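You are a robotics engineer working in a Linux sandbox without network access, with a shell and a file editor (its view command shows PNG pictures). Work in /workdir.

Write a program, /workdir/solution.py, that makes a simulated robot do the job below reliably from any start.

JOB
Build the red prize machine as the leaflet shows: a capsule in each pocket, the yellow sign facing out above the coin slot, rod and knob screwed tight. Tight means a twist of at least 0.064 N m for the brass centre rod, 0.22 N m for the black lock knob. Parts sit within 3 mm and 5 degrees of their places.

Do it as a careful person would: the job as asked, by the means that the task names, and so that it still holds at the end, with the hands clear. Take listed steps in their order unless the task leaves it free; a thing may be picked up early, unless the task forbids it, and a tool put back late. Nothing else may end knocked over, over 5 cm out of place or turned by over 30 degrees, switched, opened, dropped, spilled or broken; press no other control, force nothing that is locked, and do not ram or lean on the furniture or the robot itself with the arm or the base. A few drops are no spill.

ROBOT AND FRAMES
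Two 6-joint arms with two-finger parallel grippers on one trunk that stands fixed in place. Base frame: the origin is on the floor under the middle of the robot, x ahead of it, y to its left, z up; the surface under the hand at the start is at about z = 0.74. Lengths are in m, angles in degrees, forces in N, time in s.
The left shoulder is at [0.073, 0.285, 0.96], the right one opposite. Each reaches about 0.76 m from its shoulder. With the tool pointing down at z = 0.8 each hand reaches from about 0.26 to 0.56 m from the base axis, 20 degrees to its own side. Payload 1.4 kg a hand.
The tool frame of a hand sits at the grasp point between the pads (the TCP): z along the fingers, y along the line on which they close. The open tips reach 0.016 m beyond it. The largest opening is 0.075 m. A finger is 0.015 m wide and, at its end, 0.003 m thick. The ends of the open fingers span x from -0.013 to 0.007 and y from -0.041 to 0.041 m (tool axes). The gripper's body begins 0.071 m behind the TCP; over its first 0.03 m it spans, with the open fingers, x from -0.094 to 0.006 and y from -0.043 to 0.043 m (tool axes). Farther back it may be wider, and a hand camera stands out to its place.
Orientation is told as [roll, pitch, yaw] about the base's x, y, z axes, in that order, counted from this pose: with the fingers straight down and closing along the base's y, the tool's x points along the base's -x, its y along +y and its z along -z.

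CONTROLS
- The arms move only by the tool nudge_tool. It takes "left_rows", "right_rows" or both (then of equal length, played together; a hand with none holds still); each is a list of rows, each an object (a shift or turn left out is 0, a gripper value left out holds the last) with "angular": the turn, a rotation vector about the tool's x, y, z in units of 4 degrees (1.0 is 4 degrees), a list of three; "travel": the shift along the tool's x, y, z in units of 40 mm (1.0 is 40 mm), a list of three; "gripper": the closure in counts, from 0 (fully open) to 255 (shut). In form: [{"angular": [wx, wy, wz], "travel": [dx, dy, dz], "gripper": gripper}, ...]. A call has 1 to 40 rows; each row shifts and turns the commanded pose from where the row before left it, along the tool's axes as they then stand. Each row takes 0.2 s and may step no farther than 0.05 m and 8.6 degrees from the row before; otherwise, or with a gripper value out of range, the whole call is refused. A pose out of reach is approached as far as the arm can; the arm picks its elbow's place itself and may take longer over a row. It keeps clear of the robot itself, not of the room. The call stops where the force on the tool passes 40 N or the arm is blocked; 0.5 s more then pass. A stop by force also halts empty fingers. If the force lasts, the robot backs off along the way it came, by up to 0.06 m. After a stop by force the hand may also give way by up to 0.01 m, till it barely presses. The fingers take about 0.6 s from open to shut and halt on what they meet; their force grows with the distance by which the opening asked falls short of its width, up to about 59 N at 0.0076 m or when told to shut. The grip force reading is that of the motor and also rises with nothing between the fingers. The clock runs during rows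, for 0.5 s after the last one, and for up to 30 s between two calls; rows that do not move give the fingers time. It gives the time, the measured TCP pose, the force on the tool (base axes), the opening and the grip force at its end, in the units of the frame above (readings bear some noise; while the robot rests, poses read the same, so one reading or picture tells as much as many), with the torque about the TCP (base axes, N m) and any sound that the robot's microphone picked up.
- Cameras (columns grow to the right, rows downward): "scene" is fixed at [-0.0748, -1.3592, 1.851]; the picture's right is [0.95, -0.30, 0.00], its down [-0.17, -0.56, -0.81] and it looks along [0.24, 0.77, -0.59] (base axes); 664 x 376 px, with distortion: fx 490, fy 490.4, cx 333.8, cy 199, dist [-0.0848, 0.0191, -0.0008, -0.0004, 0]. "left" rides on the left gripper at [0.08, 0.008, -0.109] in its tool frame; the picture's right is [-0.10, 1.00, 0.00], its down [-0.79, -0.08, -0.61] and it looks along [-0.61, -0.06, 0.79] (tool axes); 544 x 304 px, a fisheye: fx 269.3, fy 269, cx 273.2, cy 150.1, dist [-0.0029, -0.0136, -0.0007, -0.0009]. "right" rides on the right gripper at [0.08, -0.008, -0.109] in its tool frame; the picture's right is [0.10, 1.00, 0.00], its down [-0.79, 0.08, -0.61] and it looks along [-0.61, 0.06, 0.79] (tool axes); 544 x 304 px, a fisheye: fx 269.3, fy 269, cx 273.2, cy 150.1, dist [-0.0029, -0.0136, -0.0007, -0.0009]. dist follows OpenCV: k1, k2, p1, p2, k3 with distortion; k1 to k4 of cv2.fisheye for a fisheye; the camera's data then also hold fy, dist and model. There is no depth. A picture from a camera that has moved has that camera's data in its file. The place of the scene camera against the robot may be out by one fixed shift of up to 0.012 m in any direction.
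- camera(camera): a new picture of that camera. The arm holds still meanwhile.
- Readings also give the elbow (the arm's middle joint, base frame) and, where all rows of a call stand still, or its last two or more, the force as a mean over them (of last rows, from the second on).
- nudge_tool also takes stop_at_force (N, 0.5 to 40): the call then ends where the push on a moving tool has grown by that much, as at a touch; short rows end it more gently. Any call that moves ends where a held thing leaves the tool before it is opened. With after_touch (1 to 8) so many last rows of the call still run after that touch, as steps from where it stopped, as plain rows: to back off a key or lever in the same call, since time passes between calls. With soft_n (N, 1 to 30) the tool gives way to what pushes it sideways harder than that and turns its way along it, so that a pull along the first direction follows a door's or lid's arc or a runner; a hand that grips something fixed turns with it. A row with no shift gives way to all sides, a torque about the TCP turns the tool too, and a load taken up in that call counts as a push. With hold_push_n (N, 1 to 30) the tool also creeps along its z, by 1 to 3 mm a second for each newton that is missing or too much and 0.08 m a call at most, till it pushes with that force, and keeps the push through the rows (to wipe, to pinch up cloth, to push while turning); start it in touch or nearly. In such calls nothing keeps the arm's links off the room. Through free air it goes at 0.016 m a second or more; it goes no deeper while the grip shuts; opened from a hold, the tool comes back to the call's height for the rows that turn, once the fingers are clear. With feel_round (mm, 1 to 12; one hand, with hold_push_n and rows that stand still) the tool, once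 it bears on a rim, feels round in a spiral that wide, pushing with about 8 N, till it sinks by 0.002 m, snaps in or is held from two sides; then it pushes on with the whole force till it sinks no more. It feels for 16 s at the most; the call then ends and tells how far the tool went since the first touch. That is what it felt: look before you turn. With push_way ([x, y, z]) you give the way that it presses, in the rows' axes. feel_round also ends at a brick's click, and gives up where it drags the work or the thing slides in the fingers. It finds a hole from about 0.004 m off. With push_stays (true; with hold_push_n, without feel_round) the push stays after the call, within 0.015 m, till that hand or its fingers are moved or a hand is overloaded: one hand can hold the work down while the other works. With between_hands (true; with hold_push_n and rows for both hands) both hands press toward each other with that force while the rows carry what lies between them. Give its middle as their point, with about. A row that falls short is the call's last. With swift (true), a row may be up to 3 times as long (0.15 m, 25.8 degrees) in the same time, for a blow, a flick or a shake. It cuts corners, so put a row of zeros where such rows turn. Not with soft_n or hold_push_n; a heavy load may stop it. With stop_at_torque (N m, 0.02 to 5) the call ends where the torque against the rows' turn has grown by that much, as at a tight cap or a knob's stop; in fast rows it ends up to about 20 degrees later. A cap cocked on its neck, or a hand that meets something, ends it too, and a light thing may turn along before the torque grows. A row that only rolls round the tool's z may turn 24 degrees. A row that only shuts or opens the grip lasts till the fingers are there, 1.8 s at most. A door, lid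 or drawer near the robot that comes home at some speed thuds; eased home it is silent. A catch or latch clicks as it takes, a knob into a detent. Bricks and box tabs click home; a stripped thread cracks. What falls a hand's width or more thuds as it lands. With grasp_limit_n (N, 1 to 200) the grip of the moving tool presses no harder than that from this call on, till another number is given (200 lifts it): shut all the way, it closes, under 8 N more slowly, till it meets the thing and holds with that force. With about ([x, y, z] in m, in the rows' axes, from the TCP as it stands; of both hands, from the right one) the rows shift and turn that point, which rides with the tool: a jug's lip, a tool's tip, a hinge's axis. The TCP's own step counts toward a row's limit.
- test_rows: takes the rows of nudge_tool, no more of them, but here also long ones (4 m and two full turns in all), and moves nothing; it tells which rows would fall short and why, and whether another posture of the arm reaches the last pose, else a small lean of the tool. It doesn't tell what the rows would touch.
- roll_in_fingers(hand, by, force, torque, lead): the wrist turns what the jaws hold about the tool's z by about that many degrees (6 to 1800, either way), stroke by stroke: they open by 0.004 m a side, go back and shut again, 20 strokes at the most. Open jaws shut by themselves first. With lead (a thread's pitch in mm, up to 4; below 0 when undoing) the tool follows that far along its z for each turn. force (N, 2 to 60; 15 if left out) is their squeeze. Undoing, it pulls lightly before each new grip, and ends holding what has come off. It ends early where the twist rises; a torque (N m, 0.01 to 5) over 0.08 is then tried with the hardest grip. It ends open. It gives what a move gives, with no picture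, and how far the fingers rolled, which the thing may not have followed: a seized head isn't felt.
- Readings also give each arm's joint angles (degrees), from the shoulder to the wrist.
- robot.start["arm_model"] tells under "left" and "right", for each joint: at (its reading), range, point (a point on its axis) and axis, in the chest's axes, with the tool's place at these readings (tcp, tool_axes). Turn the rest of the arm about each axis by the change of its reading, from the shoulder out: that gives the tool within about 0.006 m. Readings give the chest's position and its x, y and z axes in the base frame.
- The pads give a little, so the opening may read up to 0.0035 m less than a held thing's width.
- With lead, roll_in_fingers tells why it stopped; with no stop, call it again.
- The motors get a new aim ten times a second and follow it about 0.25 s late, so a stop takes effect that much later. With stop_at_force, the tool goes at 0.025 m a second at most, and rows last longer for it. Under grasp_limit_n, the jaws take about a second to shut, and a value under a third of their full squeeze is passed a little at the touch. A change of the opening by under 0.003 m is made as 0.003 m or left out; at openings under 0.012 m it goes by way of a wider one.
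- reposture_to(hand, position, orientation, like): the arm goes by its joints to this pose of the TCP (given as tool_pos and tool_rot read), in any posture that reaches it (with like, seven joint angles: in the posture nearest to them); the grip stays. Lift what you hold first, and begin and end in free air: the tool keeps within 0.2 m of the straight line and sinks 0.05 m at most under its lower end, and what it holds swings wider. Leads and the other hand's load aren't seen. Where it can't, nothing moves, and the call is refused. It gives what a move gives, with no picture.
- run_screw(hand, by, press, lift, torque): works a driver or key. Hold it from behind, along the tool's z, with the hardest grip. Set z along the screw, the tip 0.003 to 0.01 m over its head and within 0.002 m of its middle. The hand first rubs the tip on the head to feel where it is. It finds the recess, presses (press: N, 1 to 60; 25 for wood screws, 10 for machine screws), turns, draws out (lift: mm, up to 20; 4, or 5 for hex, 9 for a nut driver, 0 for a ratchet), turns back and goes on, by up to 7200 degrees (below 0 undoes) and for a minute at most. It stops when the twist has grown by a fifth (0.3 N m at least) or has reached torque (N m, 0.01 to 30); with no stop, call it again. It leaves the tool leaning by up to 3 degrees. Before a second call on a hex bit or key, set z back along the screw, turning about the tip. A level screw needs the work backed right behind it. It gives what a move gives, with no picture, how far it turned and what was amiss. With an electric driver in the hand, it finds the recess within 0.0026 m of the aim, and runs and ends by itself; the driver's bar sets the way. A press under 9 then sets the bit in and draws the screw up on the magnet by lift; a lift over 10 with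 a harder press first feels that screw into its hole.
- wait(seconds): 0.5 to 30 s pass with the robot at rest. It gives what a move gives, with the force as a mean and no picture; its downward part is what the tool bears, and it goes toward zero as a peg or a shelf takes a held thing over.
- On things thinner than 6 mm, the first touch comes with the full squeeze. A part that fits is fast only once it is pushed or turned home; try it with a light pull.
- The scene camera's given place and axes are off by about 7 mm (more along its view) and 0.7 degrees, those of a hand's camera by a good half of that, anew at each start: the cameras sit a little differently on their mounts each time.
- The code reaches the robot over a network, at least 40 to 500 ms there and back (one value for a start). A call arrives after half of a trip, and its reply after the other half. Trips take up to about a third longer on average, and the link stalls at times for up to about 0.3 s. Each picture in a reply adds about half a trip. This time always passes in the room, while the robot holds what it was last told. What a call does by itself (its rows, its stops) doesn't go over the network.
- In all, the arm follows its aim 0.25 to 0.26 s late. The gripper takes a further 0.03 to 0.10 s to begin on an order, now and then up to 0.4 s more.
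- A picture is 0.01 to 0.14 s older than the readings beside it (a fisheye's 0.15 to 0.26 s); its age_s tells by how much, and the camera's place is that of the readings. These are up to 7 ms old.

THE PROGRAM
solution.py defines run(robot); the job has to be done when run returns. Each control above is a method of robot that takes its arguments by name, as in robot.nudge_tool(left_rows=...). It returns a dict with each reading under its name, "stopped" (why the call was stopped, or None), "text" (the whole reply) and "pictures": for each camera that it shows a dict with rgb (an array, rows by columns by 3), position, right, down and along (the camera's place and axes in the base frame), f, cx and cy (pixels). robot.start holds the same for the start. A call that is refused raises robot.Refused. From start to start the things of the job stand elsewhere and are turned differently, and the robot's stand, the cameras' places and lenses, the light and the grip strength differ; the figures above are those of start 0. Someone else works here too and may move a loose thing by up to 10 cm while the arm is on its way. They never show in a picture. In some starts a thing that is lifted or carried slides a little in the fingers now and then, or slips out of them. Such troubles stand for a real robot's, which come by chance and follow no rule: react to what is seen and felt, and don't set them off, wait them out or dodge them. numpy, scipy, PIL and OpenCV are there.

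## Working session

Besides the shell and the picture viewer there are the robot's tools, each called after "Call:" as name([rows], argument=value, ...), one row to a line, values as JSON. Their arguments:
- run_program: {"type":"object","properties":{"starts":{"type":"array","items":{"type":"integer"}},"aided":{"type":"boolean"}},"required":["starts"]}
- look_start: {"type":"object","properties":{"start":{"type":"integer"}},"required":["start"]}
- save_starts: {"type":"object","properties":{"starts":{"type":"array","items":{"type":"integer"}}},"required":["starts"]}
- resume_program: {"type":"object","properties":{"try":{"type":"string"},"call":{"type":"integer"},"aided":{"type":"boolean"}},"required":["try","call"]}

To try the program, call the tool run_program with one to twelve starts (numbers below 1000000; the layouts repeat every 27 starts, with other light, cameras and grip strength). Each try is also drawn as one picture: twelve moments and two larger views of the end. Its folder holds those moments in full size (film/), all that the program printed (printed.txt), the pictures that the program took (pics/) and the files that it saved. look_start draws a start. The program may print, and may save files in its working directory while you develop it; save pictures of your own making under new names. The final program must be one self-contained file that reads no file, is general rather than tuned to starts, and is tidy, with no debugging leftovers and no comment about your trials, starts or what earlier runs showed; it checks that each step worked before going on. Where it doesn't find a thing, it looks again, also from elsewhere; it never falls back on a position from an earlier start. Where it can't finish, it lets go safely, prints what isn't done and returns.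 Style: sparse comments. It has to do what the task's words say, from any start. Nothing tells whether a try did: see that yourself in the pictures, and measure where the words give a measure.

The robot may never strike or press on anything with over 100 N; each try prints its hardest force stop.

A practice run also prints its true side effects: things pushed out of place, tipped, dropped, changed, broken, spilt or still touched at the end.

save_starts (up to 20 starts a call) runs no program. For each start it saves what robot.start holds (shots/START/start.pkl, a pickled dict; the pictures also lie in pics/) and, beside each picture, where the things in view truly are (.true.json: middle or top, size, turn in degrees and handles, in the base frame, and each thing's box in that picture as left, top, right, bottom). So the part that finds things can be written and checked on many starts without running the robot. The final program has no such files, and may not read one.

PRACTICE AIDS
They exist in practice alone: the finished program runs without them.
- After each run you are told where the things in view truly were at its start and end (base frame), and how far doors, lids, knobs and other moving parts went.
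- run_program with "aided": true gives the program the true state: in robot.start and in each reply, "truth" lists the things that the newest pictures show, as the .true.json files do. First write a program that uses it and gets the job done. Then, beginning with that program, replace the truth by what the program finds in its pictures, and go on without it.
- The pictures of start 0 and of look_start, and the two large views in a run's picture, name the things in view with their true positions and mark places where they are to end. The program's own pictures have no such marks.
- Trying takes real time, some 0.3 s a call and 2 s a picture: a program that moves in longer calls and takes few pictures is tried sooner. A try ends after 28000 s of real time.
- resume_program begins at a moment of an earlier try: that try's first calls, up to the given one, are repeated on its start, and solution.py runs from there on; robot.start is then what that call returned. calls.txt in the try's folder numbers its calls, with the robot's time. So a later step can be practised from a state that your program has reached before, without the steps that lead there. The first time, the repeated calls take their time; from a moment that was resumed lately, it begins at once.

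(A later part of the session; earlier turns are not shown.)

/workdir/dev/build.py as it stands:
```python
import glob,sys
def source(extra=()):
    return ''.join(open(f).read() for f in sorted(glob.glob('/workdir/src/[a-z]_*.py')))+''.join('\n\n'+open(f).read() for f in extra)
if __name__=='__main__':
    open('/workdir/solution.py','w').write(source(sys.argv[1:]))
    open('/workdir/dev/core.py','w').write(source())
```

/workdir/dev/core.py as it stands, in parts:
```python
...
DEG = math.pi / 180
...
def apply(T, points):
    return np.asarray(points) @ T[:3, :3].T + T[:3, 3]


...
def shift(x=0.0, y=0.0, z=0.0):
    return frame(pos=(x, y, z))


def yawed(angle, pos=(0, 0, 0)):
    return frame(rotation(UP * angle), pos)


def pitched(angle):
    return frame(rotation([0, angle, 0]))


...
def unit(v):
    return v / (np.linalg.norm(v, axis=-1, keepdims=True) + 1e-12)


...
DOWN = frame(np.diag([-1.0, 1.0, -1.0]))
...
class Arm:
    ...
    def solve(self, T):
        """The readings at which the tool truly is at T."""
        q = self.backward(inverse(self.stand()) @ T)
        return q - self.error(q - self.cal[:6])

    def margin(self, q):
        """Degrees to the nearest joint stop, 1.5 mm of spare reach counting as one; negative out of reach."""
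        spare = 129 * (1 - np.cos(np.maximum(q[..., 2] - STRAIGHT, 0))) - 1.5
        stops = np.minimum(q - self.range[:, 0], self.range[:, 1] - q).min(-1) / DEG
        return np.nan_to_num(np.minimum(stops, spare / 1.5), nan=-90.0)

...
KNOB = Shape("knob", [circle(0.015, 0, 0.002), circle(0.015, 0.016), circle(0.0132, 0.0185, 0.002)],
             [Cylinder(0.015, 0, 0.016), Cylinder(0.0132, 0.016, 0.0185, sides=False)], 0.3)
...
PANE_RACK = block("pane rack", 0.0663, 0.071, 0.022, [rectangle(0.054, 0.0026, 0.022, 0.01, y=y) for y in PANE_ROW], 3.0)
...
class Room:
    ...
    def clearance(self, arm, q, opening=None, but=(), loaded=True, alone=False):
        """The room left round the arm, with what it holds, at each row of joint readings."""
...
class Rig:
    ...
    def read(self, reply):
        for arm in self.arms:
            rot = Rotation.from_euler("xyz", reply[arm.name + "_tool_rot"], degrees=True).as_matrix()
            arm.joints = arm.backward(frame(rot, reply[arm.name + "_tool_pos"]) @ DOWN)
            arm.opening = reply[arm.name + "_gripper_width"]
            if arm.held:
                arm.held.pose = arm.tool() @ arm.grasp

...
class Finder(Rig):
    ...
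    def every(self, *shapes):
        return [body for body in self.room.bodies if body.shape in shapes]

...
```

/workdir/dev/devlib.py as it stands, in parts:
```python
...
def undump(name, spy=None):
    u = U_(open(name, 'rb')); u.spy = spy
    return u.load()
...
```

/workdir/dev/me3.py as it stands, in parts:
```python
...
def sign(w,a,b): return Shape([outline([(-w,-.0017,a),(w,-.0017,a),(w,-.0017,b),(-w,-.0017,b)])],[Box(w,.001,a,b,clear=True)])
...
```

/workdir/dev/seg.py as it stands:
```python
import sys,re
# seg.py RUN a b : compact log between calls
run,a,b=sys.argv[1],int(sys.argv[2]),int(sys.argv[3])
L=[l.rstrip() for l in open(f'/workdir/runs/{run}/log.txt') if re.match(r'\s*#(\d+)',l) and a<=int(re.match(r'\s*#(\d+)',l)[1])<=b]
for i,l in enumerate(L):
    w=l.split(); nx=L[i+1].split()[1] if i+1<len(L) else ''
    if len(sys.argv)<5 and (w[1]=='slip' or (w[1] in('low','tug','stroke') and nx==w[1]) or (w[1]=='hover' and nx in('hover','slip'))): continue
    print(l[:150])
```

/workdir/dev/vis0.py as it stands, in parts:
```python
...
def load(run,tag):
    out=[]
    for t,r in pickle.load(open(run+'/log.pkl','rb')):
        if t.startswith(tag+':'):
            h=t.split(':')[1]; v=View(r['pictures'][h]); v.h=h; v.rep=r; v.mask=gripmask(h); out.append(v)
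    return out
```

```bash
cd /workdir && cat src/i_move.py src/j_job.py
```

```text
# ---------------------------------------------------------------- bringing things into reach

FRICTION, RELIEF, FRICTION_ARM = {BASE: 9.5, PANE_RACK: 2.5}, {BASE: 12.0, PANE_RACK: 0.0}, 0.075
LOW_BALLS = np.array([(84, 0, -118, 24), (-8, -28, -86, 19), (-8, 28, -86, 19), (-44, 0, -166, 48)]) / 1000


class Mover(Worker):
    """Slides the base, and if need be the pane rack, to where the arms can work on them."""

    def slideways(self, thing, step, steps, turn, turns):
        """Poses to which the thing can be slid, the cost of getting there, and a function that gives the way."""
        size = (2 * steps + 1, 2 * steps + 1, 2 * turns + 1)
        cells = np.indices(size).reshape(3, -1).T - [steps, steps, turns]
        poses = np.tile(np.eye(4), (len(cells), 1, 1))
        poses[:, :3, :3] = about(2, heading(thing.pose) + cells[:, 2] * turn)
        poses[:, :3, 3] = thing.pos + cells * [step, step, 0]
        feet = thing.shape.foot @ np.swapaxes(poses[:, :3, :3], 1, 2) + poses[:, None, :3, 3]
        others = [body for body in self.room.standing() if body is not thing and body.holder is None]
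        fixed, loose = (self.room.elbowroom([body.skin for body in others if (body.shape in PORTABLE) == portable], feet).min(1)
                        for portable in (False, True))
        start = len(cells) // 2
        toll = 1 + 4 * np.exp(-fixed / 0.01) + 2 * np.exp(-loose / 0.01) + 4 * (loose < 0.008)
        toll[fixed < min(0.008, fixed[start] - 0.001)] = np.inf
        index, links = np.arange(len(cells)).reshape(size), []
        for move in list(itertools.product((-1, 0, 1), repeat=3))[14:]:
            a, b = (index[tuple(slice(max(0, sign * d), n + min(0, sign * d)) for d, n in zip(move, size))].ravel() for sign in (-1, 1))
            cost = np.linalg.norm(np.array(move) * [step, step, 0.1 * turn]) * (toll[a] + toll[b]) / 2
            links.append(np.c_[cost, a, b][np.isfinite(cost)])
        cost, a, b = np.vstack(links).T
        graph = coo_matrix((cost, (a.astype(int), b.astype(int))), (len(cells),) * 2)
        effort, before = dijkstra(graph, directed=False, indices=start, return_predecessors=True)
        reached = np.flatnonzero(np.isfinite(effort))

        def way(i):
            chain = [reached[i]]
            while chain[-1] != start:
                chain.append(before[chain[-1]])
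            return poses[chain[::-1]]

        return poses[reached], 2 * effort[reached] + 2 * np.exp(-fixed[reached] / 0.02), way

    def strains(self, poses, heights, avoid=False):
        """For each pose of a pane and each hold, a cost that grows as the right arm nears its limits or the machine."""
        tools = poses[:, None] @ KINDS[PANE].holds
        margin = np.min([self.right.margin(self.right.solve(shift(z=z) @ tools)) for z in heights], axis=0)
        cost = 8 / np.maximum(margin, 3) + 2 * np.maximum(6 - margin, 0)
        if avoid:
            balls = carried(tools, LOW_BALLS) - np.r_[self.base.pos, 0]
            gap = np.maximum(np.hypot(balls[..., 0], balls[..., 1]) - 0.09, balls[..., 2] - 0.195) - balls[..., 3]
            cost += 250 * np.maximum(0.015 - gap.min(-1), 0)
        return cost

    def rack_way(self, pane, front=None, toll=2.5):
        """A way for the pane rack that brings this pane into reach; toll is the cost of moving it at all.
        The sign pane, its handle, goes last and is taken with the rack back near home."""
        rack, kind, sign = pane.holder, KINDS[PANE], self.every(SIGN)[0]
        poses, cost, way = self.slideways(rack, 0.01, 17 if pane is sign else 12, 5 * DEG, 15 if pane is sign else 10)
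        moved = np.linalg.norm((poses - rack.pose)[:, :3] * [0.07, 0.07, 0, 1], axis=(1, 2))
        away = self.astray(poses)
        astray = away > np.where(moved < 1e-6, 0.9, 0.8)
        cost += toll * (moved > 1e-6) if toll else 100 * (moved < 0.012)
        if pane is sign:
            cost += astray * (200 + 20 * away)
        else:
            cost += astray * (5 + 0.5 * away + 4 * np.maximum(away - 2.8, 0))
            cost += 2 * (kind.costs + self.strains(poses @ pane.slot, (0, 0.055), True)).min(1)
        some = np.flatnonzero(~astray)
        holding = kind.costs + (0 if front is None else self.strains(front[None], (0, kind.entry + 0.012))[0])
        cost[some] += (holding + self.strains(poses[some] @ sign.slot, (0, 0.055), True)).min(1)
        return way(np.argmin(cost))

    def astray(self, poses):
        """How far the pane rack at these poses is from home, as a share of what is allowed."""
        turned = wrap(np.arctan2(poses[..., 1, 0], poses[..., 0, 0]) - heading(self.home))
        return np.maximum(np.linalg.norm(poses[..., :3, 3] - self.home[:3, 3], axis=-1) / 0.05, np.abs(turned) / (31.5 * DEG))

    def base_way(self, tries):
        """A way for the base to a place where both arms work well and all four panes can go in.
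        With every try, more has to be gained by it."""
        kind, start, sign = KINDS[PANE], self.base.pose, self.every(SIGN)[0]
        poses, cost, way = self.slideways(self.base, 0.015, 18, 10 * DEG, 18)
        left, right = (np.linalg.norm((poses[:, :3, 3] - arm.foot)[:, :2], axis=1) for arm in self.arms)
        cost += ((right - 0.4) / 0.07) ** 2 + (np.maximum(left - 0.5, 0) / 0.08) ** 2
        cost += (0.8 + 0.6 * tries) * (np.abs(poses - start).max((1, 2)) > 1e-6)
        best = np.argsort(cost)[:2500]
        putting = [kind.costs + self.strains(poses[best] @ wall, (0, kind.entry + 0.012)) for wall in WALLS]
        cost = cost[best] + sum(costs.min(1) for costs in putting[1:])
        self.base.pose = place = poses[best[np.argmin(cost + putting[0].min(1))]]
        stand = self.rack_way(self.every(PANE)[-1])[-1]
        if self.astray(stand) > 0.8:
            stand = self.rack_way(sign)[-1]
        taking = self.strains(stand[None] @ sign.slot, (0, 0.055), True)
        self.base.pose = start
        cost += (putting[0] + taking).min(1) + 15 * np.linalg.norm(poses[best, :3, 3] - place[:3, 3], axis=1)
        return way(best[np.argmin(cost)])

    def handhold(self, thing, handle, way, twist=0.0):
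        """The arm and the hold on the handle that go farthest along the way, and how many of its poses they reach."""
        kind = KINDS[thing.shape]
        pads = carried(kind.holds, finger_points(0))[..., :3]
        holds = np.array([nudged(hold, np.r_[0, 0, 0, 0, 0, twist], pad[pad[:, 2] < handle.shape.height].mean(0))
                          for hold, pad in zip(kind.holds, pads)])
        tools = (way @ inverse(thing.pose) @ self.tipped(handle))[:, None] @ holds
        tools[0] = self.astride(handle, holds)
        options = []
        for arm in self.arms:
            q, above = arm.solve(tools), arm.solve(shift(z=self.rise(handle)) @ tools)
            margin = np.minimum.accumulate(np.minimum(arm.margin(q), arm.margin(above)))
            for i in np.flatnonzero(margin[0] > 4):
                if self.room.clearance(arm, [q[0, i], above[0, i]], kind.gape, alone=True).min() > 0.001:
                    free = margin[:, i] > 4
                    free[free] = self.room.clearance(arm, q[free, i], kind.gape, [thing] + self.riders(thing), alone=True) > 0.004
                    count = int(np.cumprod(free).sum())
                    if count >= min(2, len(way)):
                        cost = kind.costs[i] + 8 / margin[count - 1, i] + self.staleness(thing, arm, q[0, i])
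                        options.append((cost - 6 * count / len(way), arm, holds[i], count))
        return min(options, key=lambda option: option[0])[1:] if options else None

    def tow(self, arm, thing, grasp, way):
        """Pulls the gripped thing along the way, as hard as it takes to keep it sliding.
        The hand bears some of the base's weight, or it would tip."""
        metric, pull, stalls = np.array([1, 1, 0, 0, 0, FRICTION_ARM]), 0.5, 0
        for _ in range(20 + 6 * len(way)):
            before = thing.pose
            gaps = [np.linalg.norm(twist_between(before, pose) * metric) for pose in way]
            ahead = next((i for i in range(np.argmin(gaps) + 1, len(way)) if gaps[i] > 0.012), -1)
            if gaps[ahead] < 0.004 or stalls > 3 or not KINDS[thing.shape].held_at(arm.opening):
                return
            course = twist_between(before, way[ahead]) / gaps[ahead]
            goal = nudged(before, course * min(gaps[ahead], 0.006)) @ grasp
            q, load = arm.solve(goal), pull * FRICTION[thing.shape] * course * metric ** 2
            if arm.margin(q) < 0:
                return
            strain = arm.strain(q, np.r_[before[:2, 3], goal[2, 3]], load[:3] + UP * RELIEF[thing.shape], load[3:])
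            if not self.follow(arm, [arm.aim, q + strain], 0.012, 0):
                return
            tool = arm.tool()
            turn = yawed(np.angle(complex(*tool[:2, 1]) / complex(*grasp[:2, 1])))
            thing.pose = shift(*(tool - turn @ grasp)[:2, 3], TABLE) @ turn
            gained = twist_between(before, thing.pose) * metric ** 2 @ course
            pull = float(np.clip(pull + np.clip(25 * (0.006 - gained), -0.15, 0.12), 0, 1.7))
            stalls = stalls + 1 if gained < 0.001 and pull > 1.69 else 0
            self.note('tug %.2f %.1f %d' % (pull, gained * 1e3, ahead), None, None, twist_between(tool, thing.pose @ grasp))

    def drag(self, thing, handle, way):
        """Grips the handle and slides the thing along the way, as far as one grip goes."""
        gape = KINDS[thing.shape].gape
        turning = math.copysign(DEG, wrap(heading(way[-1]) - heading(way[0])))
        found = self.handhold(thing, handle, way)
        for twist in (10, 20, 30, -10, -20, -30, 40, -40) if thing is not handle else ():
            found = found or self.handhold(thing, handle, way[:1], twist * turning)
        if not found:
            raise Trouble(f"no hold by which to slide the {thing.name}")
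        arm, hold, count = found
        self.note('drag %s %s tilt %.0f: %d of %d' % (thing.name, arm.name, lean(hold @ DOWN) / DEG, count, len(way)))
        self.tried.append((thing, arm, arm.solve(self.astride(handle, hold))))
        self.grip(arm, handle, hold, gape)
        self.tried.pop()
        if count > 1:
            self.tow(arm, thing, inverse(thing.pose) @ handle.pose @ hold, way[:count])
        elif thing is not handle:
            twist = wrap(np.angle(complex(*arm.tool()[:2, 1]) / complex(*thing.pose[:2, 1])), math.pi)
            thing.pose = nudged(thing.pose, np.r_[0, 0, 0, 0, 0, twist], arm.tool()[:3, 3])
        self.withdraw(arm, handle, gape)

    def set_aside(self, part, outlines):
        """Puts a part down on a free spot, clear of these outlines."""
        spots = table_grid(0.02).reshape(-1, 3)
        outlines = outlines + [body.skin for body in self.room.standing() if body is not part]
        room = self.room.elbowroom(outlines, spots) - np.linalg.norm(part.shape.foot, axis=1).max()
        cost = np.linalg.norm(spots - part.pos, axis=1) + 2 * np.maximum(spots[:, 0] - 0.5, 0) - 4 * np.minimum(room, 0.05)
        spots = spots[room > 0.012][np.argsort(cost[room > 0.012])]
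        for some in np.array_split(spots, 1 + len(spots) // 6)[:8]:
            seats = [inverse(self.base.pose) @ yawed(heading(part.pose) + a, spot) for spot in some for a in (-0.7, 0, 0.7)]
            if self.choose(part, seats):
                arm, seat = self.take(part, seats)
                self.lift(arm)
                self.go(arm, self.aimed(arm, seat, 0.025))
                self.lower(arm, seat, 0.0)
                return self.release(arm, None, self.base.pose @ seat)
        raise Trouble(f"no room to put the {part.name} aside")

    def haul(self, thing, handle, plan):
        """Slides a thing till plan finds nothing more to gain. True if it was moved."""
        moved = False
        self.locate(self.right, handle)
        for tries in range(12):
            way = plan(tries)
            if len(way) == 1:
                break
            swept = [apply(pose, thing.shape.skin) for pose in way]
            blocking = [body for body in self.every(*PORTABLE) if body.holder is None and self.room.elbowroom(
                swept, apply(body.pose, body.shape.foot), False).min() < 0.008]
            try:
                if blocking:
                    self.set_aside(blocking[0], swept)
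                else:
                    moved = True
                    self.drag(thing, handle, way)
            except Trouble as trouble:
                self.note('trouble %s' % trouble)
                self.let_go()
            self.follow_base() if thing is self.base else self.locate(self.right, handle)
        return moved

    def let_go(self):
        """Puts what the hands hold back where it came from."""
        for arm in self.arms:
            if arm.held:
                holder, seat, grasp, _, draw = arm.source
                place = inverse(self.base.pose) @ (holder.pose @ seat if holder else seat)
                for (x, y), arm.grasp in itertools.product(1.5 * PECKS[2:-1], (grasp, arm.grasp)):
                    self.go(arm, self.aimed(arm, place @ shift(x, y), draw))
                    self.settle(arm, self.aimed(arm, place @ shift(x, y), draw), arm.held.pos)
                    if self.lower(arm, place @ shift(x, y), 0.0) < 0.006:
                        break
                    self.back_off(arm, place, draw)
                else:
                    self.lower(arm, place, 0.0)
                self.release(arm, holder, seat)


# ---------------------------------------------------------------- the job

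ANY_WAY = np.arange(12) * math.pi / 6


class Builder(Mover):
    """Follows the leaflet."""

    def mounted(self, *shapes):
        return [body for body in self.every(*shapes) if body.holder is self.base]

    def waiting(self, *shapes):
        return [body for body in self.every(*shapes) if body.holder is not self.base]

    def anchors(self, part, seat):
        """The mounted parts that form this seat."""
        if part.shape in (PANE, SIGN):
            return [post for post in self.mounted(POST) if np.linalg.norm((post.seat - seat)[:2, 3]) < 0.07]
        return self.mounted({CAPSULE: WHEEL, LID: ROD, KNOB: ROD}.get(part.shape))

    def mount(self, part, seats, torque=None):
        """Puts the part in one of the seats, screws it tight if a torque is given, and checks it."""
        for attempt in itertools.count():
            try:
                self.let_go()
                threaded = torque and part.holder is self.base
                if part.holder and part.holder.shape is PANE_RACK:
                    self.bring(part, seats)
                arm, seat = self.take(part, [shift(z=THREAD[part.shape]) @ part.seat] if threaded else seats)
                if not threaded:
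                    self.lift(arm)
                    seat = self.insert(arm, seat, self.anchors(part, seat))
                if torque:
                    self.park(self.room.other(arm))
                    self.screw(arm, seat, torque)
                else:
                    self.release(arm, self.base, seat)
                return self.inspect(arm, part)
            except Trouble as trouble:
                self.note('trouble %s' % trouble)
                if attempt == 4:
                    raise

    def bring(self, pane, seats):
        """Slides the rack, where that is needed, till a hold on the pane suits one of the seats."""
        sign = self.every(SIGN)[0]
        if pane is sign or len(self.riders(pane.holder)) == 4 or not self.choose(pane, seats):
            self.haul(pane.holder, sign, lambda tries: self.rack_way(
                pane, self.base.pose @ WALLS[0], (2.5 + 0.5 * tries) * bool(self.choose(pane, seats))))

    def inspect(self, arm, part):
        """Checks in pictures that the part sits in its seat, and not next to it."""
        seat, views = part.seat, [self.view(arm), self.view(self.room.other(arm))]
        for share in (0.5, 0.47, 0.44, 0.4):
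            if not self.track(views):
                self.follow_base()
            fits, misses = [], []
            for doubt in (1, 4):
                fits.append(self.refine(views, {part: own_axes(part, spread(doubt, doubt, 1.5 * doubt, 0.5, 0.5, 1))}, [self.base]))
                self.note('inspect' if doubt == 1 else 'wide', fits[-1], part, self.offset(part, seat))
                misses.append(np.linalg.norm(self.offset(part, seat)[:3]))
                fits[-1].undo()
            astray = misses[0] > 0.0033 or misses[1] > 0.0055 and fits[1].score(part) > fits[0].score(part) + 20
            if fits[0].shows(part, share, above=0.09 if part.shape in (PANE, SIGN) else -1.0) and not astray:
                return
            top = part.skin[part.shape.skin[:, 2] > part.shape.height - 0.01]
            views = [self.look(hand, top, (0.16, 0.3), (25, 60), lambda q, cameras: self.room.rng.uniform(0, 0.6, len(q)),
                               [part], 0.6, [self.deck()]) or self.view(hand) for hand in self.arms]
        raise Trouble(f"the {part.name} is not in its place")

    def vacant(self, seats, *shapes):
        taken = [body.seat[:2, 3] for body in self.mounted(*shapes)]
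        return [seat for seat in seats if all(np.linalg.norm(seat[:2, 3] - place) > 0.015 for place in taken)]

    def farthest(self, seats):
        """Those of the seats that lie farthest from the robot."""
        away = [np.linalg.norm((self.base.pose @ seat)[:2, 3] - self.right.foot[:2]) for seat in seats]
        return [seat for seat, distance in zip(seats, away) if distance > max(away) - 0.001]

    def prepare(self):
        self.survey()
        self.home = self.every(PANE_RACK)[0].pose
        start = self.base.pos
        if self.haul(self.base, self.base, self.base_way):
            self.calibrate(5 if np.linalg.norm(self.base.pos - start) > 0.06 else 3)

    def wheel(self):
        self.mount(self.every(WHEEL)[0], [yawed(a, UP * DECK) for a in QUARTERS])

    def capsules(self):
        seats = [yawed(a) @ yawed(b, (POCKET, 0, DECK)) for a in QUARTERS for b in ANY_WAY]
        for capsule in self.waiting(CAPSULE):
            self.mount(capsule, self.vacant(seats, CAPSULE))

    def rod(self):
        self.mount(self.every(ROD)[0], [yawed(a, UP * (DECK + 0.0095)) for a in ANY_WAY], 0.1)

    def posts(self):
        seats = [yawed(a, (x, y, DECK - 0.024)) for x, y in CORNERS for a in QUARTERS]
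        for post in self.waiting(POST)[::-1]:
            self.mount(post, self.farthest(self.vacant(seats, POST)))

    def panes(self):
        seats = [wall @ yawed(a) for wall in WALLS[1:] for a in (0, math.pi)]
        for pane in self.waiting(PANE)[::-1]:
            self.mount(pane, self.vacant(seats, PANE))
        self.mount(self.every(SIGN)[0], WALLS[:1])

    def lid(self):
        self.mount(self.every(LID)[0], [yawed(a, UP * (DECK + 0.094)) for a in QUARTERS])

    def knob(self):
        self.mount(self.every(KNOB)[0], [yawed(a, UP * (DECK + 0.13)) for a in ANY_WAY], 0.3)

    def clear_away(self):
        """Empties both hands and takes them clear of the work."""
        for _ in range(3):
            with suppress(Trouble):
                self.let_go()
        for arm in self.arms:
            if not arm.held:
                self.unclasp(arm, min(arm.opening + 0.012, 0.075))
            self.park(arm)


def run(robot):
    builder = Builder(robot)
    steps = [builder.wheel, builder.capsules, builder.rod, builder.posts, builder.panes, builder.lid, builder.knob]
    try:
        builder.prepare()
        while steps:
            steps[0]()
            del steps[0]
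        print("The prize machine is built.")
    except (Trouble, robot.Refused) as trouble:
        print(f"Stopped: {trouble}. Not done: {', '.join(step.__name__ for step in steps)}.")
    finally:
        builder.clear_away()
```

```bash
cd /workdir && cat dev/tugs.py && ls runs | tail -14 && python3 dev/tugs.py base 032 2>&1 | cut -c1-260 | head -60
```

```text
import sys,glob,numpy as np
what=sys.argv[1]
for f in sorted(sum([glob.glob(f'/workdir/runs/{a}*/log.txt') for a in sys.argv[2:]],[]),key=lambda s:(int(s.split('start')[1].split('/')[0]),s)):
    D=[]
    for l in open(f):
        w=l.split()
        if len(w)>1 and w[1]=='drag': D.append([w,[]])
        if len(w)>1 and w[1]=='tug': D[-1][1].append([float(x) for x in w[2:11]])
    out=[]
    for w,v in D:
        if w[2]==what and v:
            v=np.array(v); out.append('%s %s%s n%d p%.2f z%.0f/%.0f j%.0f'%(w[0],w[-6][0],w[-4],len(v),np.median(v[:,0]),v[:,5].min(),v[:,5].max(),v[:,1].max()))
    if out: print(f.split('/')[-2],' | '.join(out))
031_start76
031_start80
032_start77
032_start78
032_start79
032_start82
032_start84
032_start85
032_start87
032_start90
032_start93
032_start95
032_start96
032_start99
032_start77 #52 l10: n13 p0.73 z-7/-1 j6 | #79 l10: n14 p0.67 z-6/-3 j8
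032_start78 #56 l10: n19 p0.73 z-6/-2 j7 | #89 l10: n29 p0.70 z-4/-1 j7
032_start79 #56 r20: n25 p0.95 z-7/-3 j7 | #94 r10: n11 p0.77 z-4/-2 j5
032_start82 #54 r10: n32 p0.74 z-8/-2 j7
032_start87 #53 r10: n14 p0.84 z-7/-2 j7
032_start90 #52 l10: n35 p0.74 z-8/-2 j7
032_start93 #71 r50: n48 p1.30 z-12/-5 j17
032_start95 #54 r10: n22 p0.83 z-6/-3 j7
032_start96 #56 l20: n21 p1.22 z-16/-2 j20
032_start99 #55 r20: n33 p0.77 z-8/-2 j8
```

```bash
cd /workdir && python3 dev/seg.py 032_start77 50 100 v | cut -c1-160; grep -c "left the tool" runs/032_*/log.txt
```

```text
#50 spot 0.81 lid 0.89/246 0.89/209 0.91/251 0.88/175
#50 spot 0.66 wheel 0.91/273 0.94/247 0.90/213 0.92/189
#50 spot 0.68 knob 0.82/82 0.81/54 0.82/83 0.79/79
#50 spot 0.83 capsule tray 0.51/329 0.55/329 0.61/363 0.59/349
#50 spot 1.04 post rack 0.76/616 0.83/650 0.82/263 0.74/603
#50 spot 1.22 pane rack 0.83/185 0.84/160 0.79/188 0.80/72
#50 front [-0.05 -2.38  4.93 -4.27]
#52 confirm base 0.92/132 err 0.0 0.0 0.0 tilt 0
#52 drag base left tilt 10: 10 of 10
#56 confirm base 0.87/144 err -0.0 0.0 0.0 tilt 0
#60 tug 0.49 6.4 1 0.0 0.0 -1.4 0.2 0.7 0.0
#61 tug 0.54 4.0 2 0.0 -0.0 -1.3 -0.1 -0.1 -0.0
#62 tug 0.59 4.1 2 -0.0 0.0 -2.1 -0.1 -0.0 -0.0
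#63 tug 0.64 4.1 2 -0.0 0.0 -2.4 -0.0 0.0 -0.0
#64 tug 0.67 4.8 2 -0.0 -0.0 -1.8 -0.2 -0.4 -0.0
#65 tug 0.70 4.6 2 -0.0 0.0 -3.1 -0.0 -0.1 0.0
#66 tug 0.73 4.9 3 -0.0 -0.0 -3.0 -0.1 -0.1 -0.0
#67 tug 0.73 5.8 3 0.0 0.0 -3.6 -0.0 0.2 0.0
#68 tug 0.74 5.6 4 0.0 -0.0 -3.8 0.1 -0.1 0.0
#69 tug 0.75 5.7 4 0.0 0.0 -4.5 0.1 -0.0 -0.0
#70 tug 0.75 5.8 5 0.0 0.0 -5.9 0.2 0.0 -0.0
#71 tug 0.77 5.3 5 0.0 -0.0 -6.4 0.3 0.1 -0.0
#72 tug 0.79 5.1 6 0.0 0.0 -6.6 0.3 -0.0 -0.0
  #73 nudge_tool stopped in row 2 (left hand): the held thing left the tool
#79 base base 0.93/285 err 0.0 0.0 0.0 tilt 0
#79 drag base left tilt 10: 5 of 5
#83 confirm base 0.83/136 err 0.0 -0.0 0.0 tilt 0
#87 tug 0.53 4.8 1 0.0 -0.0 -3.4 0.4 0.1 -0.0
#88 tug 0.53 5.9 2 -0.0 0.0 -3.2 0.4 -0.4 -0.0
#89 tug 0.60 3.4 2 0.0 0.0 -3.7 0.7 0.3 0.0
#90 tug 0.63 4.5 2 0.0 0.0 -4.2 0.8 0.3 0.0
#91 tug 0.61 6.8 3 0.0 0.0 -3.7 1.2 0.2 -0.0
#92 tug 0.58 7.5 3 0.0 -0.0 -3.9 1.2 0.4 0.0
#93 tug 0.61 4.8 3 0.0 0.0 -3.9 0.9 0.7 0.0
#94 tug 0.71 2.1 4 0.0 -0.0 -4.6 0.9 0.8 0.0
#95 tug 0.78 2.9 4 0.0 0.0 -4.6 0.8 0.9 0.0
#96 tug 0.88 2.2 4 0.0 -0.0 -4.8 0.7 0.9 0.0
#97 tug 0.88 5.9 4 -0.0 0.0 -4.9 0.4 0.1 0.0
#98 tug 0.93 3.9 4 0.0 -0.0 -5.2 0.5 0.1 0.0
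#99 tug 0.97 4.6 4 0.0 -0.0 -5.7 0.5 0.3 0.0
#100 tug 0.99 4.9 -1 -0.0 -0.0 -6.1 0.7 0.3 0.0
runs/032_start77/log.txt:1
runs/032_start78/log.txt:1
runs/032_start79/log.txt:1
runs/032_start82/log.txt:0
runs/032_start84/log.txt:1
runs/032_start85/log.txt:0
runs/032_start87/log.txt:0
runs/032_start90/log.txt:0
runs/032_start93/log.txt:0
runs/032_start95/log.txt:0
runs/032_start96/log.txt:0
runs/032_start99/log.txt:0
```

```bash
cd /workdir && ls shots | tr '\n' ' '; ls shots/19/pics; python3 - <<'E'
import json
for n in (19,):
    for t in json.load(open(f'/workdir/shots/{n}/pics/000_scene.true.json'))['things']:
        print({k:t[k] for k in t if k in('name','centre','size','yaw','foot_top_z')})
E
ls -d runs/*start19 runs/*start46 runs/*start73 2>/dev/null; cat dev/lay.py | head -30
```

```text
0 1 10 11 12 13 14 15 16 17 18 19 2 20 21 22 23 24 25 26 27 28 3 4 5 54 6 7 8 9 000_left.json
000_left.png
000_left.true.json
000_right.json
000_right.png
000_right.true.json
000_scene.json
000_scene.png
000_scene.true.json
{'name': 'prize machine base', 'centre': [0.465, -0.042, 0.791], 'size': [0.14, 0.162, 0.102], 'yaw': 97.0, 'foot_top_z': [0.74, 0.842]}
{'name': 'pocket wheel', 'centre': [0.536, 0.115, 0.758], 'size': [0.098, 0.098, 0.036], 'yaw': -160.0, 'foot_top_z': [0.74, 0.776]}
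{'name': 'yellow capsule', 'centre': [0.391, 0.306, 0.76], 'size': [0.028, 0.028, 0.033], 'yaw': -125.0, 'foot_top_z': [0.744, 0.777]}
{'name': 'yellow capsule', 'centre': [0.364, 0.267, 0.76], 'size': [0.028, 0.028, 0.033], 'yaw': -125.0, 'foot_top_z': [0.744, 0.777]}
{'name': 'yellow capsule', 'centre': [0.337, 0.229, 0.76], 'size': [0.028, 0.028, 0.033], 'yaw': -125.0, 'foot_top_z': [0.744, 0.777]}
{'name': 'yellow capsule', 'centre': [0.31, 0.191, 0.76], 'size': [0.028, 0.028, 0.033], 'yaw': -125.0, 'foot_top_z': [0.744, 0.777]}
{'name': 'corner post', 'centre': [0.305, -0.194, 0.807], 'size': [0.014, 0.014, 0.124], 'yaw': -74.0, 'foot_top_z': [0.745, 0.869]}
{'name': 'corner post', 'centre': [0.315, -0.229, 0.807], 'size': [0.014, 0.014, 0.124], 'yaw': -74.0, 'foot_top_z': [0.745, 0.869]}
{'name': 'corner post', 'centre': [0.325, -0.263, 0.807], 'size': [0.014, 0.014, 0.124], 'yaw': -74.0, 'foot_top_z': [0.745, 0.869]}
{'name': 'corner post', 'centre': [0.335, -0.298, 0.807], 'size': [0.014, 0.014, 0.124], 'yaw': -74.0, 'foot_top_z': [0.745, 0.869]}
{'name': 'sign pane', 'centre': [0.455, -0.238, 0.795], 'size': [0.106, 0.003, 0.1], 'yaw': -109.0, 'foot_top_z': [0.745, 0.844]}
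{'name': 'plain pane', 'centre': [0.489, -0.25, 0.795], 'size': [0.106, 0.003, 0.1], 'yaw': -109.0, 'foot_top_z': [0.745, 0.844]}
{'name': 'plain pane', 'centre': [0.523, -0.261, 0.795], 'size': [0.106, 0.003, 0.1], 'yaw': -109.0, 'foot_top_z': [0.745, 0.844]}
{'name': 'plain pane', 'centre': [0.557, -0.273, 0.795], 'size': [0.106, 0.003, 0.1], 'yaw': -109.0, 'foot_top_z': [0.745, 0.844]}
{'name': 'prize machine lid', 'centre': [0.555, 0.339, 0.754], 'size': [0.14, 0.14, 0.028], 'yaw': -14.0, 'foot_top_z': [0.74, 0.768]}
{'name': 'brass centre rod', 'centre': [0.345, -0.332, 0.811], 'size': [0.012, 0.012, 0.133], 'yaw': -74.0, 'foot_top_z': [0.745, 0.878]}
runs/031_start73
import sys; sys.path.insert(0,'/workdir/dev')
exec(open('/workdir/dev/core.py').read()); exec(open('/workdir/dev/devlib.py').read())
KN={12:(461,-519),21:(507,-406),5:(330,-221),2:(572,-380),8:(369,8),10:(509,-159),11:(501,-372),13:(330,-273),15:(489,-282),17:(428,-230),22:(424,-480),26:(345,-236),0:(531,-381)}
class Fake(Mover):
    def __init__(s,n):
        s.left,s.right=s.arms=[Arm(k) for k in HANDS]; s.room=Room(s.arms); s.tried=[]
        truth=T0truth(n); s.base=Body(BASE,tpose([t for t in truth if 'base' in t['name']][0]))
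        populate(s,None,truth); s.room.bodies.append(s.base); P=s.P
        if n in KN: P['knob'][0].pose=shift(*np.array(KN[n])/1e3,TABLE)
        else: s.room.bodies.remove(P['knob'][0])
        for h,L in (('prack',P['post']+P['rod']),('grack',P['sign']+P['plain']),('tray',P['capsule'])):
            for b in L: T=b.pose; b.holder=P[h][0]; b.pose=T
        s.room.stake_out()
        for a in s.arms:
            a.joints=a.backward(shift(0.27, 0.45 * a.side, 1.03) @ pitched(-15 * DEG) @ DOWN); a.mount=np.eye(4)
def draw(r,n,extra=()):
    S=330; im=np.full((250,350,3),255,np.uint8)
    px=lambda p:(int(175-p[1]*S),int(280-p[0]*S))
    for x in (0.2,0.4,0.6,0.8): cv2.line(im,px((x,1)),px((x,-1)),(225,225,225))
    for y in (-0.3,0.3): cv2.circle(im,px((0.06,y)),int(0.45*S),(200,230,200)); cv2.circle(im,px((0.06,y)),int(0.7*S),(200,200,240))
    for b in r.room.bodies+list(extra):
        col={'base':(0,0,220),'new':(0,160,0),'wheel':(120,120,120),'lid':(120,0,200),'sign pane':(0,200,255)}.get(b.name,(60,90,120))
        h=cv2.convexHull(np.array([px(p) for p in apply(b.pose,b.shape.skin)])); cv2.polylines(im,[h],True,col,1)
        if b.shape is BASE: cv2.line(im,px(b.pos),px(apply(b.pose,(0,-.09,0))),col,2)
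    cv2.putText(im,str(n),(3,15),0,.5,(0,0,0),1); cv2.rectangle(im,(0,0),(349,249),(0,0,0))
    return im
if __name__=='__main__':
    ims=[draw(Fake(n),n) for n in range(27)]+[np.full((250,350,3),255,np.uint8)]*3
    cv2.imwrite('/tmp/lay.png',np.vstack([np.hstack(ims[i:i+5]) for i in range(0,30,5)]))
```

View /workdir/shots/19/pics/000_scene.png

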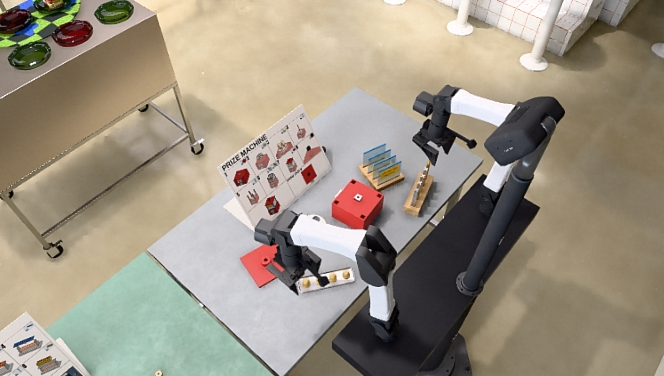

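```bash
cd /workdir && grep -n "knob" runs/031_start73/log.txt | head -20; ls runs/031_start73 | grep -v "^f0\|^s0" | head -30; ls runs/031_start73/pics | tail -12; ls runs/031_start73/film
```

```text
3:#55 spot 0.55 knob 0.81/80 0.25/25 0.81/81 0.78/79
300:#760 confirm knob 0.87/93 err -0.7 -3.6 -0.2 tilt 0
301:#760 trouble no hold on the knob brings it to its place
302:#762 confirm knob 0.86/88 err 0.2 -5.1 -0.2 tilt 0
303:#762 trouble no hold on the knob brings it to its place
304:#764 confirm knob 0.87/89 err 0.5 -3.6 -0.2 tilt 0
305:#764 trouble no hold on the knob brings it to its place
306:#766 confirm knob 0.87/93 err 0.2 -5.3 -0.2 tilt 0
307:#766 trouble no hold on the knob brings it to its place
308:#768 confirm knob 0.89/92 err 0.7 -4.4 -0.2 tilt 0
309:#768 trouble no hold on the knob brings it to its place
314:  File "solution.py", line 2219, in knob
322:<run_path>.Trouble: no hold on the knob brings it to its place
calls.txt
ck_capsules.pkl
ck_lid.pkl
ck_panes.pkl
ck_posts.pkl
ck_prepare.pkl
ck_rod.pkl
ck_wheel.pkl
film
film.png
log.txt
pics
play.pkl
printed.txt
solution.py
819_right.json
819_right.png
822_right.json
822_right.png
824_right.json
824_right.png
826_right.json
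826_right.png
828_right.json
828_right.png
830_right.json
830_right.png
00_0s.png
01_65s.png
02_123s.png
03_207s.png
04_306s.png
05_479s.png
06_657s.png
07_964s.png
08_1131s.png
09_1398s.png
10_1635s.png
11_2003s.png
```

```bash
cd /workdir/runs/031_start73 && ls f0055* f0760*; python3 - <<'E'
import cv2,numpy as np,glob
a=cv2.imread('pics/830_right.png'); b=cv2.imread('film/11_2003s.png'); print(b.shape)
fs=sorted(glob.glob('pics/0[0-6]*_right.png')); print(fs)
ims=[cv2.imread(f) for f in fs[-3:]]+[a]
cv2.imwrite('/tmp/a.png',cv2.resize(np.vstack([np.hstack(ims[:2]),np.hstack(ims[2:])]),None,fx=1.4,fy=1.4))
E
grep "\[ck" log.txt; tail -3 calls.txt
```

```text
f0055_spot.jpg
f0760_confirm.jpg
(400, 640, 3)
['pics/000_right.png', 'pics/004_right.png', 'pics/007_right.png', 'pics/009_right.png', 'pics/012_right.png', 'pics/015_right.png', 'pics/019_right.png', 'pics/022_right.png', 'pics/024_right.png', 'pics/027_right.png', 'pics/066_right.png', 'pics/068_right.png']
[ck prepare call 120 t=284 cpu=39]
[ck wheel call 149 t=350 cpu=43]
[ck capsules call 278 t=736 cpu=139]
[ck rod call 402 t=1117 cpu=145]
[ck posts call 549 t=1479 cpu=157]
[ck panes call 721 t=1894 cpu=175]
[ck lid call 757 t=1980 cpu=179]
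766 2000.7 s camera
767 2002.5 s nudge_tool
768 2002.7 s camera
```

View /tmp/a.png

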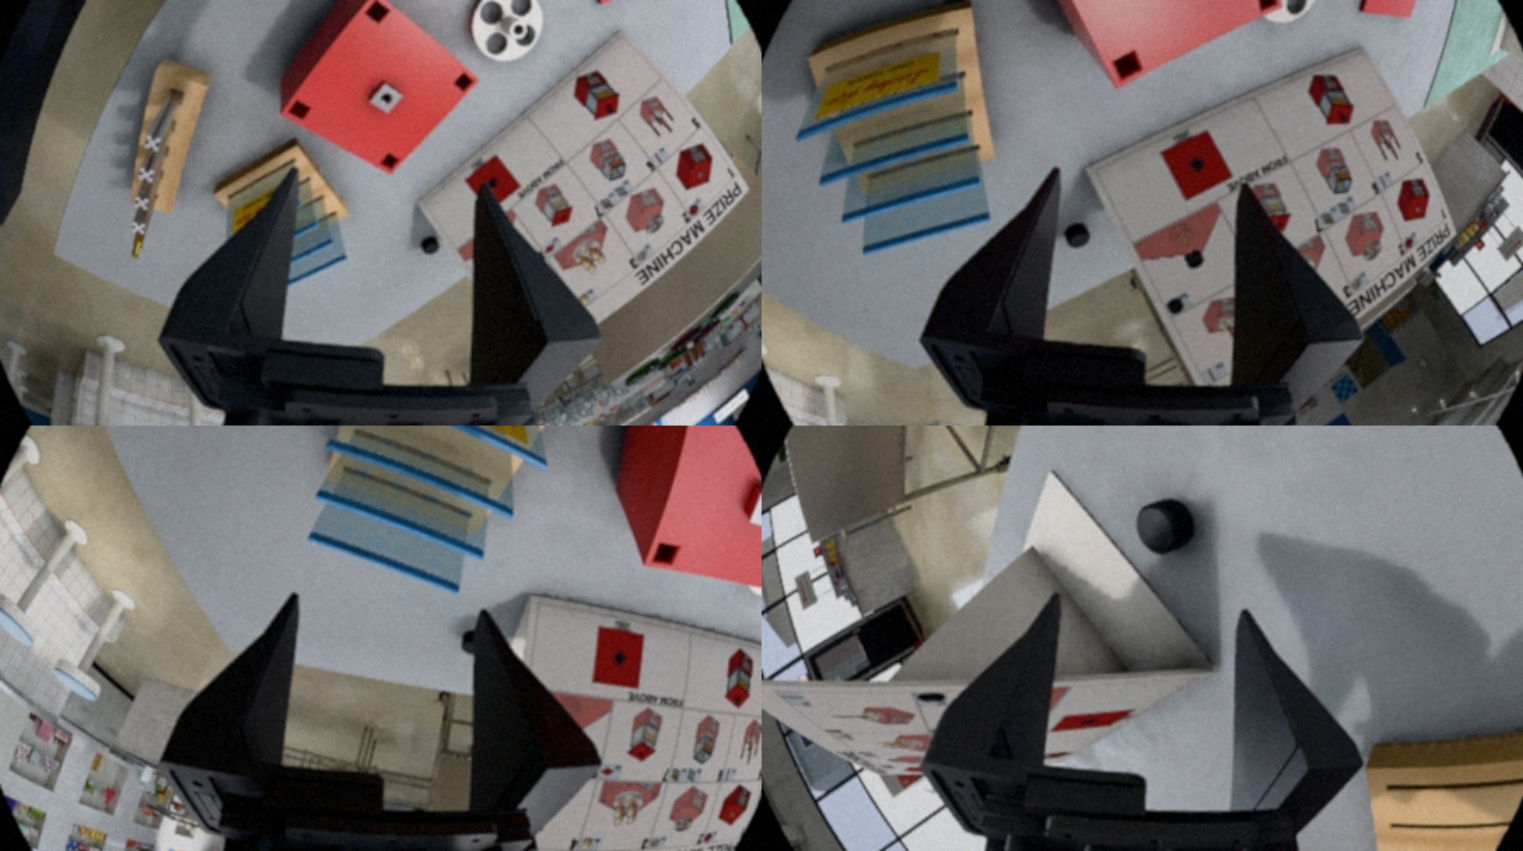

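```bash
cd /workdir && cat dev/x18.py | head -20; cat dev/ol.py; cat dev/ed.py; cat > /tmp/r1.py <<'E'
exec(open('/workdir/dev/core.py').read()); exec(open('/workdir/dev/devlib.py').read())
n,r=undump('/workdir/runs/031_start73/ck_lid.pkl')
k=r.every(KNOB)[0]; arm=r.right
print(k.pos, r.base.pos, r.room.wall, r.every(PANE_RACK)[0].pos, arm.cal[15:18]*1e3, arm.cal[:6]/DEG)
out=unit((k.pos-arm.foot)*[1,1,0]); print(np.linalg.norm((k.pos-arm.foot)[:2])*1e3)
for roll in (-110,-90,-70,90):
  for tilt in range(45,72,3):
    R=yawed(math.atan2(out[1],out[0]),k.pos)@shift(0.0135,0,0.018)@pitched(-tilt*DEG)@DOWN@yawed(roll*DEG)
    side=-np.sign(R[2,1])
    T=R@shift(0.001,-side*0.004,-0.012)
    q=arm.solve(np.array([T,shift(z=0.02)@T]))
    w,r.room.wall=r.room.wall,9
    c=r.room.clearance(arm,np.nan_to_num(q),0,[k],alone=True); r.room.wall=w
    print(roll,tilt,arm.margin(q),q[0]/DEG,c*1e3,'cam',apply(T,(0.084,0,-0.118))*1e3)
E
python3 /tmp/r1.py
```

```text
@guarded
def run(robot):
    spy = Spy(robot); rig = Builder(spy)
    rig.survey(); checkpoint(rig, spy, 'survey')
    rig.locate(rig.right, rig.base)
    arm, hold, _ = rig.handhold(rig.base, rig.base, rig.base.pose[None])
    rig.grip(arm, rig.base, hold, 0.042)
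    q = arm.joints; T0 = arm.tool(); c = apply(rig.base.pose, UP * 0.098)
    for f in list(range(0, 22, 2)) + list(range(18, -1, -3)):
        rig.follow(arm, [arm.aim, q + arm.lag + arm.strain(q, c, UP * f)], 0.012)
        rig.play(arm, arm.aim + np.outer(np.linspace(1.5, 0, 10) * (-1) ** np.arange(10), STICKING))
        rig.view(arm); b = things(spy, 'base')
        print(f, twist_between(T0, arm.tool()) * MMDEG, arm.opening, spy.last[arm.name + '_contact_force'], b and (b[0]['foot_top_z'], b[0]['tilt']))
        if arm.tool()[2, 3] - T0[2, 3] > 0.012: break
    rig.follow(arm, [arm.aim, q + arm.lag], 0.006)
    rig.withdraw(arm, rig.base, 0.042)
# offline loader: exec(open('/workdir/dev/ol.py').read())
import os,sys,glob,json
os.environ['OPENBLAS_NUM_THREADS']='1'
sys.path.insert(0,'/workdir/dev')
import build
exec(compile(open(CORE).read() if 'CORE' in globals() else build.source(),'core','exec')); exec(open('/workdir/dev/devlib.py').read())
Finder.note=lambda *a:None
def picmap(run):
    d=f'/workdir/runs/{run}'
    calls=[int(l.split()[0]) for l in open(d+'/calls.txt') if l.strip().endswith('camera')]
    pics=sorted(glob.glob(d+'/pics/*.png'),key=lambda s:int(s.split('/')[-1].split('_')[0]))[3:]
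    return dict(zip(calls,pics))
def revive(v,pm):
    v.rgb=cv2.imread(pm[v.n])[:,:,::-1].copy(); v.image=cv2.GaussianBlur(v.rgb.astype(np.float32),(0,0),0.6); return v
def plays(run): return {p[0]:p for p in pickle.load(open(f'/workdir/runs/{run}/play.pkl','rb'))}
from mont import mont
_pm={}
def snap(run,n):
    rig,(arm,views)=undump(f'/workdir/runs/{run}/s{n:04d}.pkl')
    if run not in _pm: _pm[run]=picmap(run)
    for v in views: revive(v,_pm[run])
    return rig,arm,views
def zoom(fit,v,centre,half=(60,75),sc=3,dots=True,label=''):
    u=v.project(centre); x0=int(np.clip(u[0]-half[0],0,544-2*half[0])); y0=int(np.clip(u[1]-half[1],0,304-2*half[1]))
    im=cv2.resize(v.rgb[y0:y0+2*half[1],x0:x0+2*half[0],::-1],None,fx=sc,fy=sc,interpolation=cv2.INTER_CUBIC)
    for t in fit.traces if dots else ():
        if t.view is v:
            for p,s in zip(v.project(apply(t.body.pose,t.local)),t.sure): cv2.circle(im,tuple(int(round(a)) for a in (p-[x0,y0]+.5)*sc-.5),1,(0,255,0) if s>.4 else (255,0,255),-1)
    cv2.putText(im,label,(3,14),0,.5,(0,255,255),1)
    return im
def sub(path, old, new):
    path='/workdir/src/'+path.replace('.py','')+'.py'; s=open(path).read()
    assert s.count(old)==1, (path, s.count(old), old[:60])
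    open(path,'w').write(s.replace(old,new))
def between(path, a, b, new):
    path='/workdir/src/'+path.replace('.py','')+'.py'; s=open(path).read(); assert s.count(a)==1, (path, s.count(a), a); i=s.index(a); j=s.index(b,i) if b else len(s)
    open(path,'w').write(s[:i]+new+s[j:])
[ 0.78 -0.18  0.74] [ 0.35 -0.04  0.74] 0.8202023859971711 [ 0.51 -0.25  0.74] [-4.07 -0.82  2.46] [-0.05  0.3   0.19 -1.97 -1.7   1.61]
724.4053172120125
-110 45 [-90. -90.] [  13.19     nan     nan     nan   94.28 -108.52] [60. 60.] cam [ 733.17 -271.18  873.14]
-110 48 [-90. -90.] [  13.24     nan     nan     nan   94.47 -108.63] [60. 60.] cam [ 727.31 -272.12  869.38]
-110 51 [-90. -90.] [  13.28     nan     nan     nan   94.65 -108.75] [60. 60.] cam [ 721.66 -273.03  865.33]
-110 54 [-1.   -0.24] [  13.32   97.22   13.57   16.42   94.83 -108.88] [14.5  34.39] cam [ 716.22 -273.91  860.97]
-110 57 [1.88 3.58] [  13.36   91.19   28.64    4.34   95.01 -109.02] [ 9.73 29.73] cam [ 711.02 -274.74  856.34]
-110 60 [4.79 6.79] [  13.4    89.53   34.91   -3.29   95.17 -109.18] [ 5.05 25.06] cam [ 706.06 -275.54  851.43]
-110 63 [7.05 8.64] [  13.43   89.1    38.75   -9.72   95.32 -109.35] [-0.69 19.31] cam [ 701.36 -276.3   846.27]
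-110 66 [8.47 8.47] [  13.46   89.4    41.17  -15.47   95.47 -109.53] [-6.44 13.56] cam [ 696.94 -277.01  840.87]
-110 69 [8.28 8.28] [  13.49   90.26   42.5   -20.67   95.6  -109.72] [-12.17   7.83] cam [ 692.8  -277.68  835.24]
-90 45 [-90. -90.] [ 13.23    nan    nan    nan  94.3  -88.49] [60. 60.] cam [ 714.07 -280.83  852.75]
-90 48 [-90. -90.] [ 13.28    nan    nan    nan  94.5  -88.6 ] [60. 60.] cam [ 709.3  -281.6   847.96]
-90 51 [-90. -90.] [ 13.32    nan    nan    nan  94.69 -88.72] [60. 60.] cam [ 704.78 -282.33  842.92]
-90 54 [-90. -90.] [ 13.37    nan    nan    nan  94.87 -88.85] [60. 60.] cam [ 700.52 -283.01  837.65]
-90 57 [-1.   -0.94] [ 13.41  97.05  13.57  13.56  95.05 -89.  ] [16.87 36.63] cam [ 696.55 -283.65  832.16]
-90 60 [1.28 2.94] [ 13.45  91.82  27.     2.33  95.22 -89.15] [16.84 36.84] cam [ 692.86 -284.24  826.46]
-90 63 [4.27 6.23] [ 13.49  89.83  33.92  -5.63  95.38 -89.32] [17.05 37.05] cam [ 689.47 -284.79  820.58]
-90 66 [6.61 8.88] [ 13.53  89.26  38.05 -12.2   95.53 -89.5 ] [16.92 36.92] cam [ 686.39 -285.28  814.53]
-90 69 [ 8.3  10.88] [ 13.56  89.46  40.66 -18.03  95.66 -89.69] [11.7 31.7] cam [ 683.63 -285.73  808.32]
-70 45 [-90. -90.] [ 12.8   nan   nan   nan  94.  -68.8] [60. 60.] cam [ 693.01 -280.41  832.02]
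-70 48 [-90. -90.] [ 12.84    nan    nan    nan  94.18 -68.89] [60. 60.] cam [ 689.34 -281.    826.18]
-70 51 [-90. -90.] [ 12.89    nan    nan    nan  94.35 -69.  ] [60. 60.] cam [ 685.97 -281.55  820.14]
-70 54 [-90. -90.] [ 12.93    nan    nan    nan  94.52 -69.11] [60. 60.] cam [ 682.91 -282.04  813.93]
-70 57 [-90. -90.] [ 12.97    nan    nan    nan  94.68 -69.24] [60. 60.] cam [ 680.19 -282.48  807.57]
-70 60 [-1.   -0.78] [ 13.01  96.91  13.57  10.67  94.84 -69.38] [14.91 34.71] cam [ 677.79 -282.86  801.08]
-70 63 [1.55 3.18] [ 13.05  91.31  27.75  -0.95  94.99 -69.52] [14.86 34.86] cam [ 675.73 -283.19  794.46]
-70 66 [4.6  6.53] [ 13.09  89.38  34.56  -8.84  95.13 -69.68] [15.02 35.02] cam [ 674.02 -283.47  787.75]
-70 69 [7.01 9.24] [ 13.13  88.8   38.69 -15.42  95.26 -69.85] [15.19 35.19] cam [ 672.66 -283.69  780.96]
90 45 [-90. -90.] [ 5.27   nan   nan   nan 88.71 85.82] [60. 60.] cam [ 687.06 -112.99  852.75]
90 48 [-90. -90.] [ 5.23   nan   nan   nan 88.55 85.95] [60. 60.] cam [ 682.29 -113.76  847.96]
90 51 [-90. -90.] [ 5.19   nan   nan   nan 88.4  86.1 ] [60. 60.] cam [ 677.76 -114.48  842.92]
90 54 [-90. -90.] [ 5.16   nan   nan   nan 88.26 86.25] [60. 60.] cam [ 673.51 -115.17  837.65]
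90 57 [-1.   -0.91] [ 5.12 97.11 13.57 13.51 88.12 86.42] [16.87 36.63] cam [ 669.53 -115.81  832.16]
90 60 [1.31 2.97] [ 5.09 91.84 27.07  2.24 88.   86.59] [16.84 36.84] cam [ 665.85 -116.4   826.46]
90 63 [4.29 6.25] [ 5.07 89.87 33.97 -5.7  87.88 86.77] [17.05 37.05] cam [ 662.46 -116.95  820.58]
90 66 [6.63 8.9 ] [  5.04  89.3   38.09 -12.27  87.78  86.96] [16.92 36.92] cam [ 659.38 -117.44  814.53]
90 69 [ 8.32 10.9 ] [  5.02  89.51  40.68 -18.1   87.69  87.16] [11.7 31.7] cam [ 656.62 -117.89  808.32]
```

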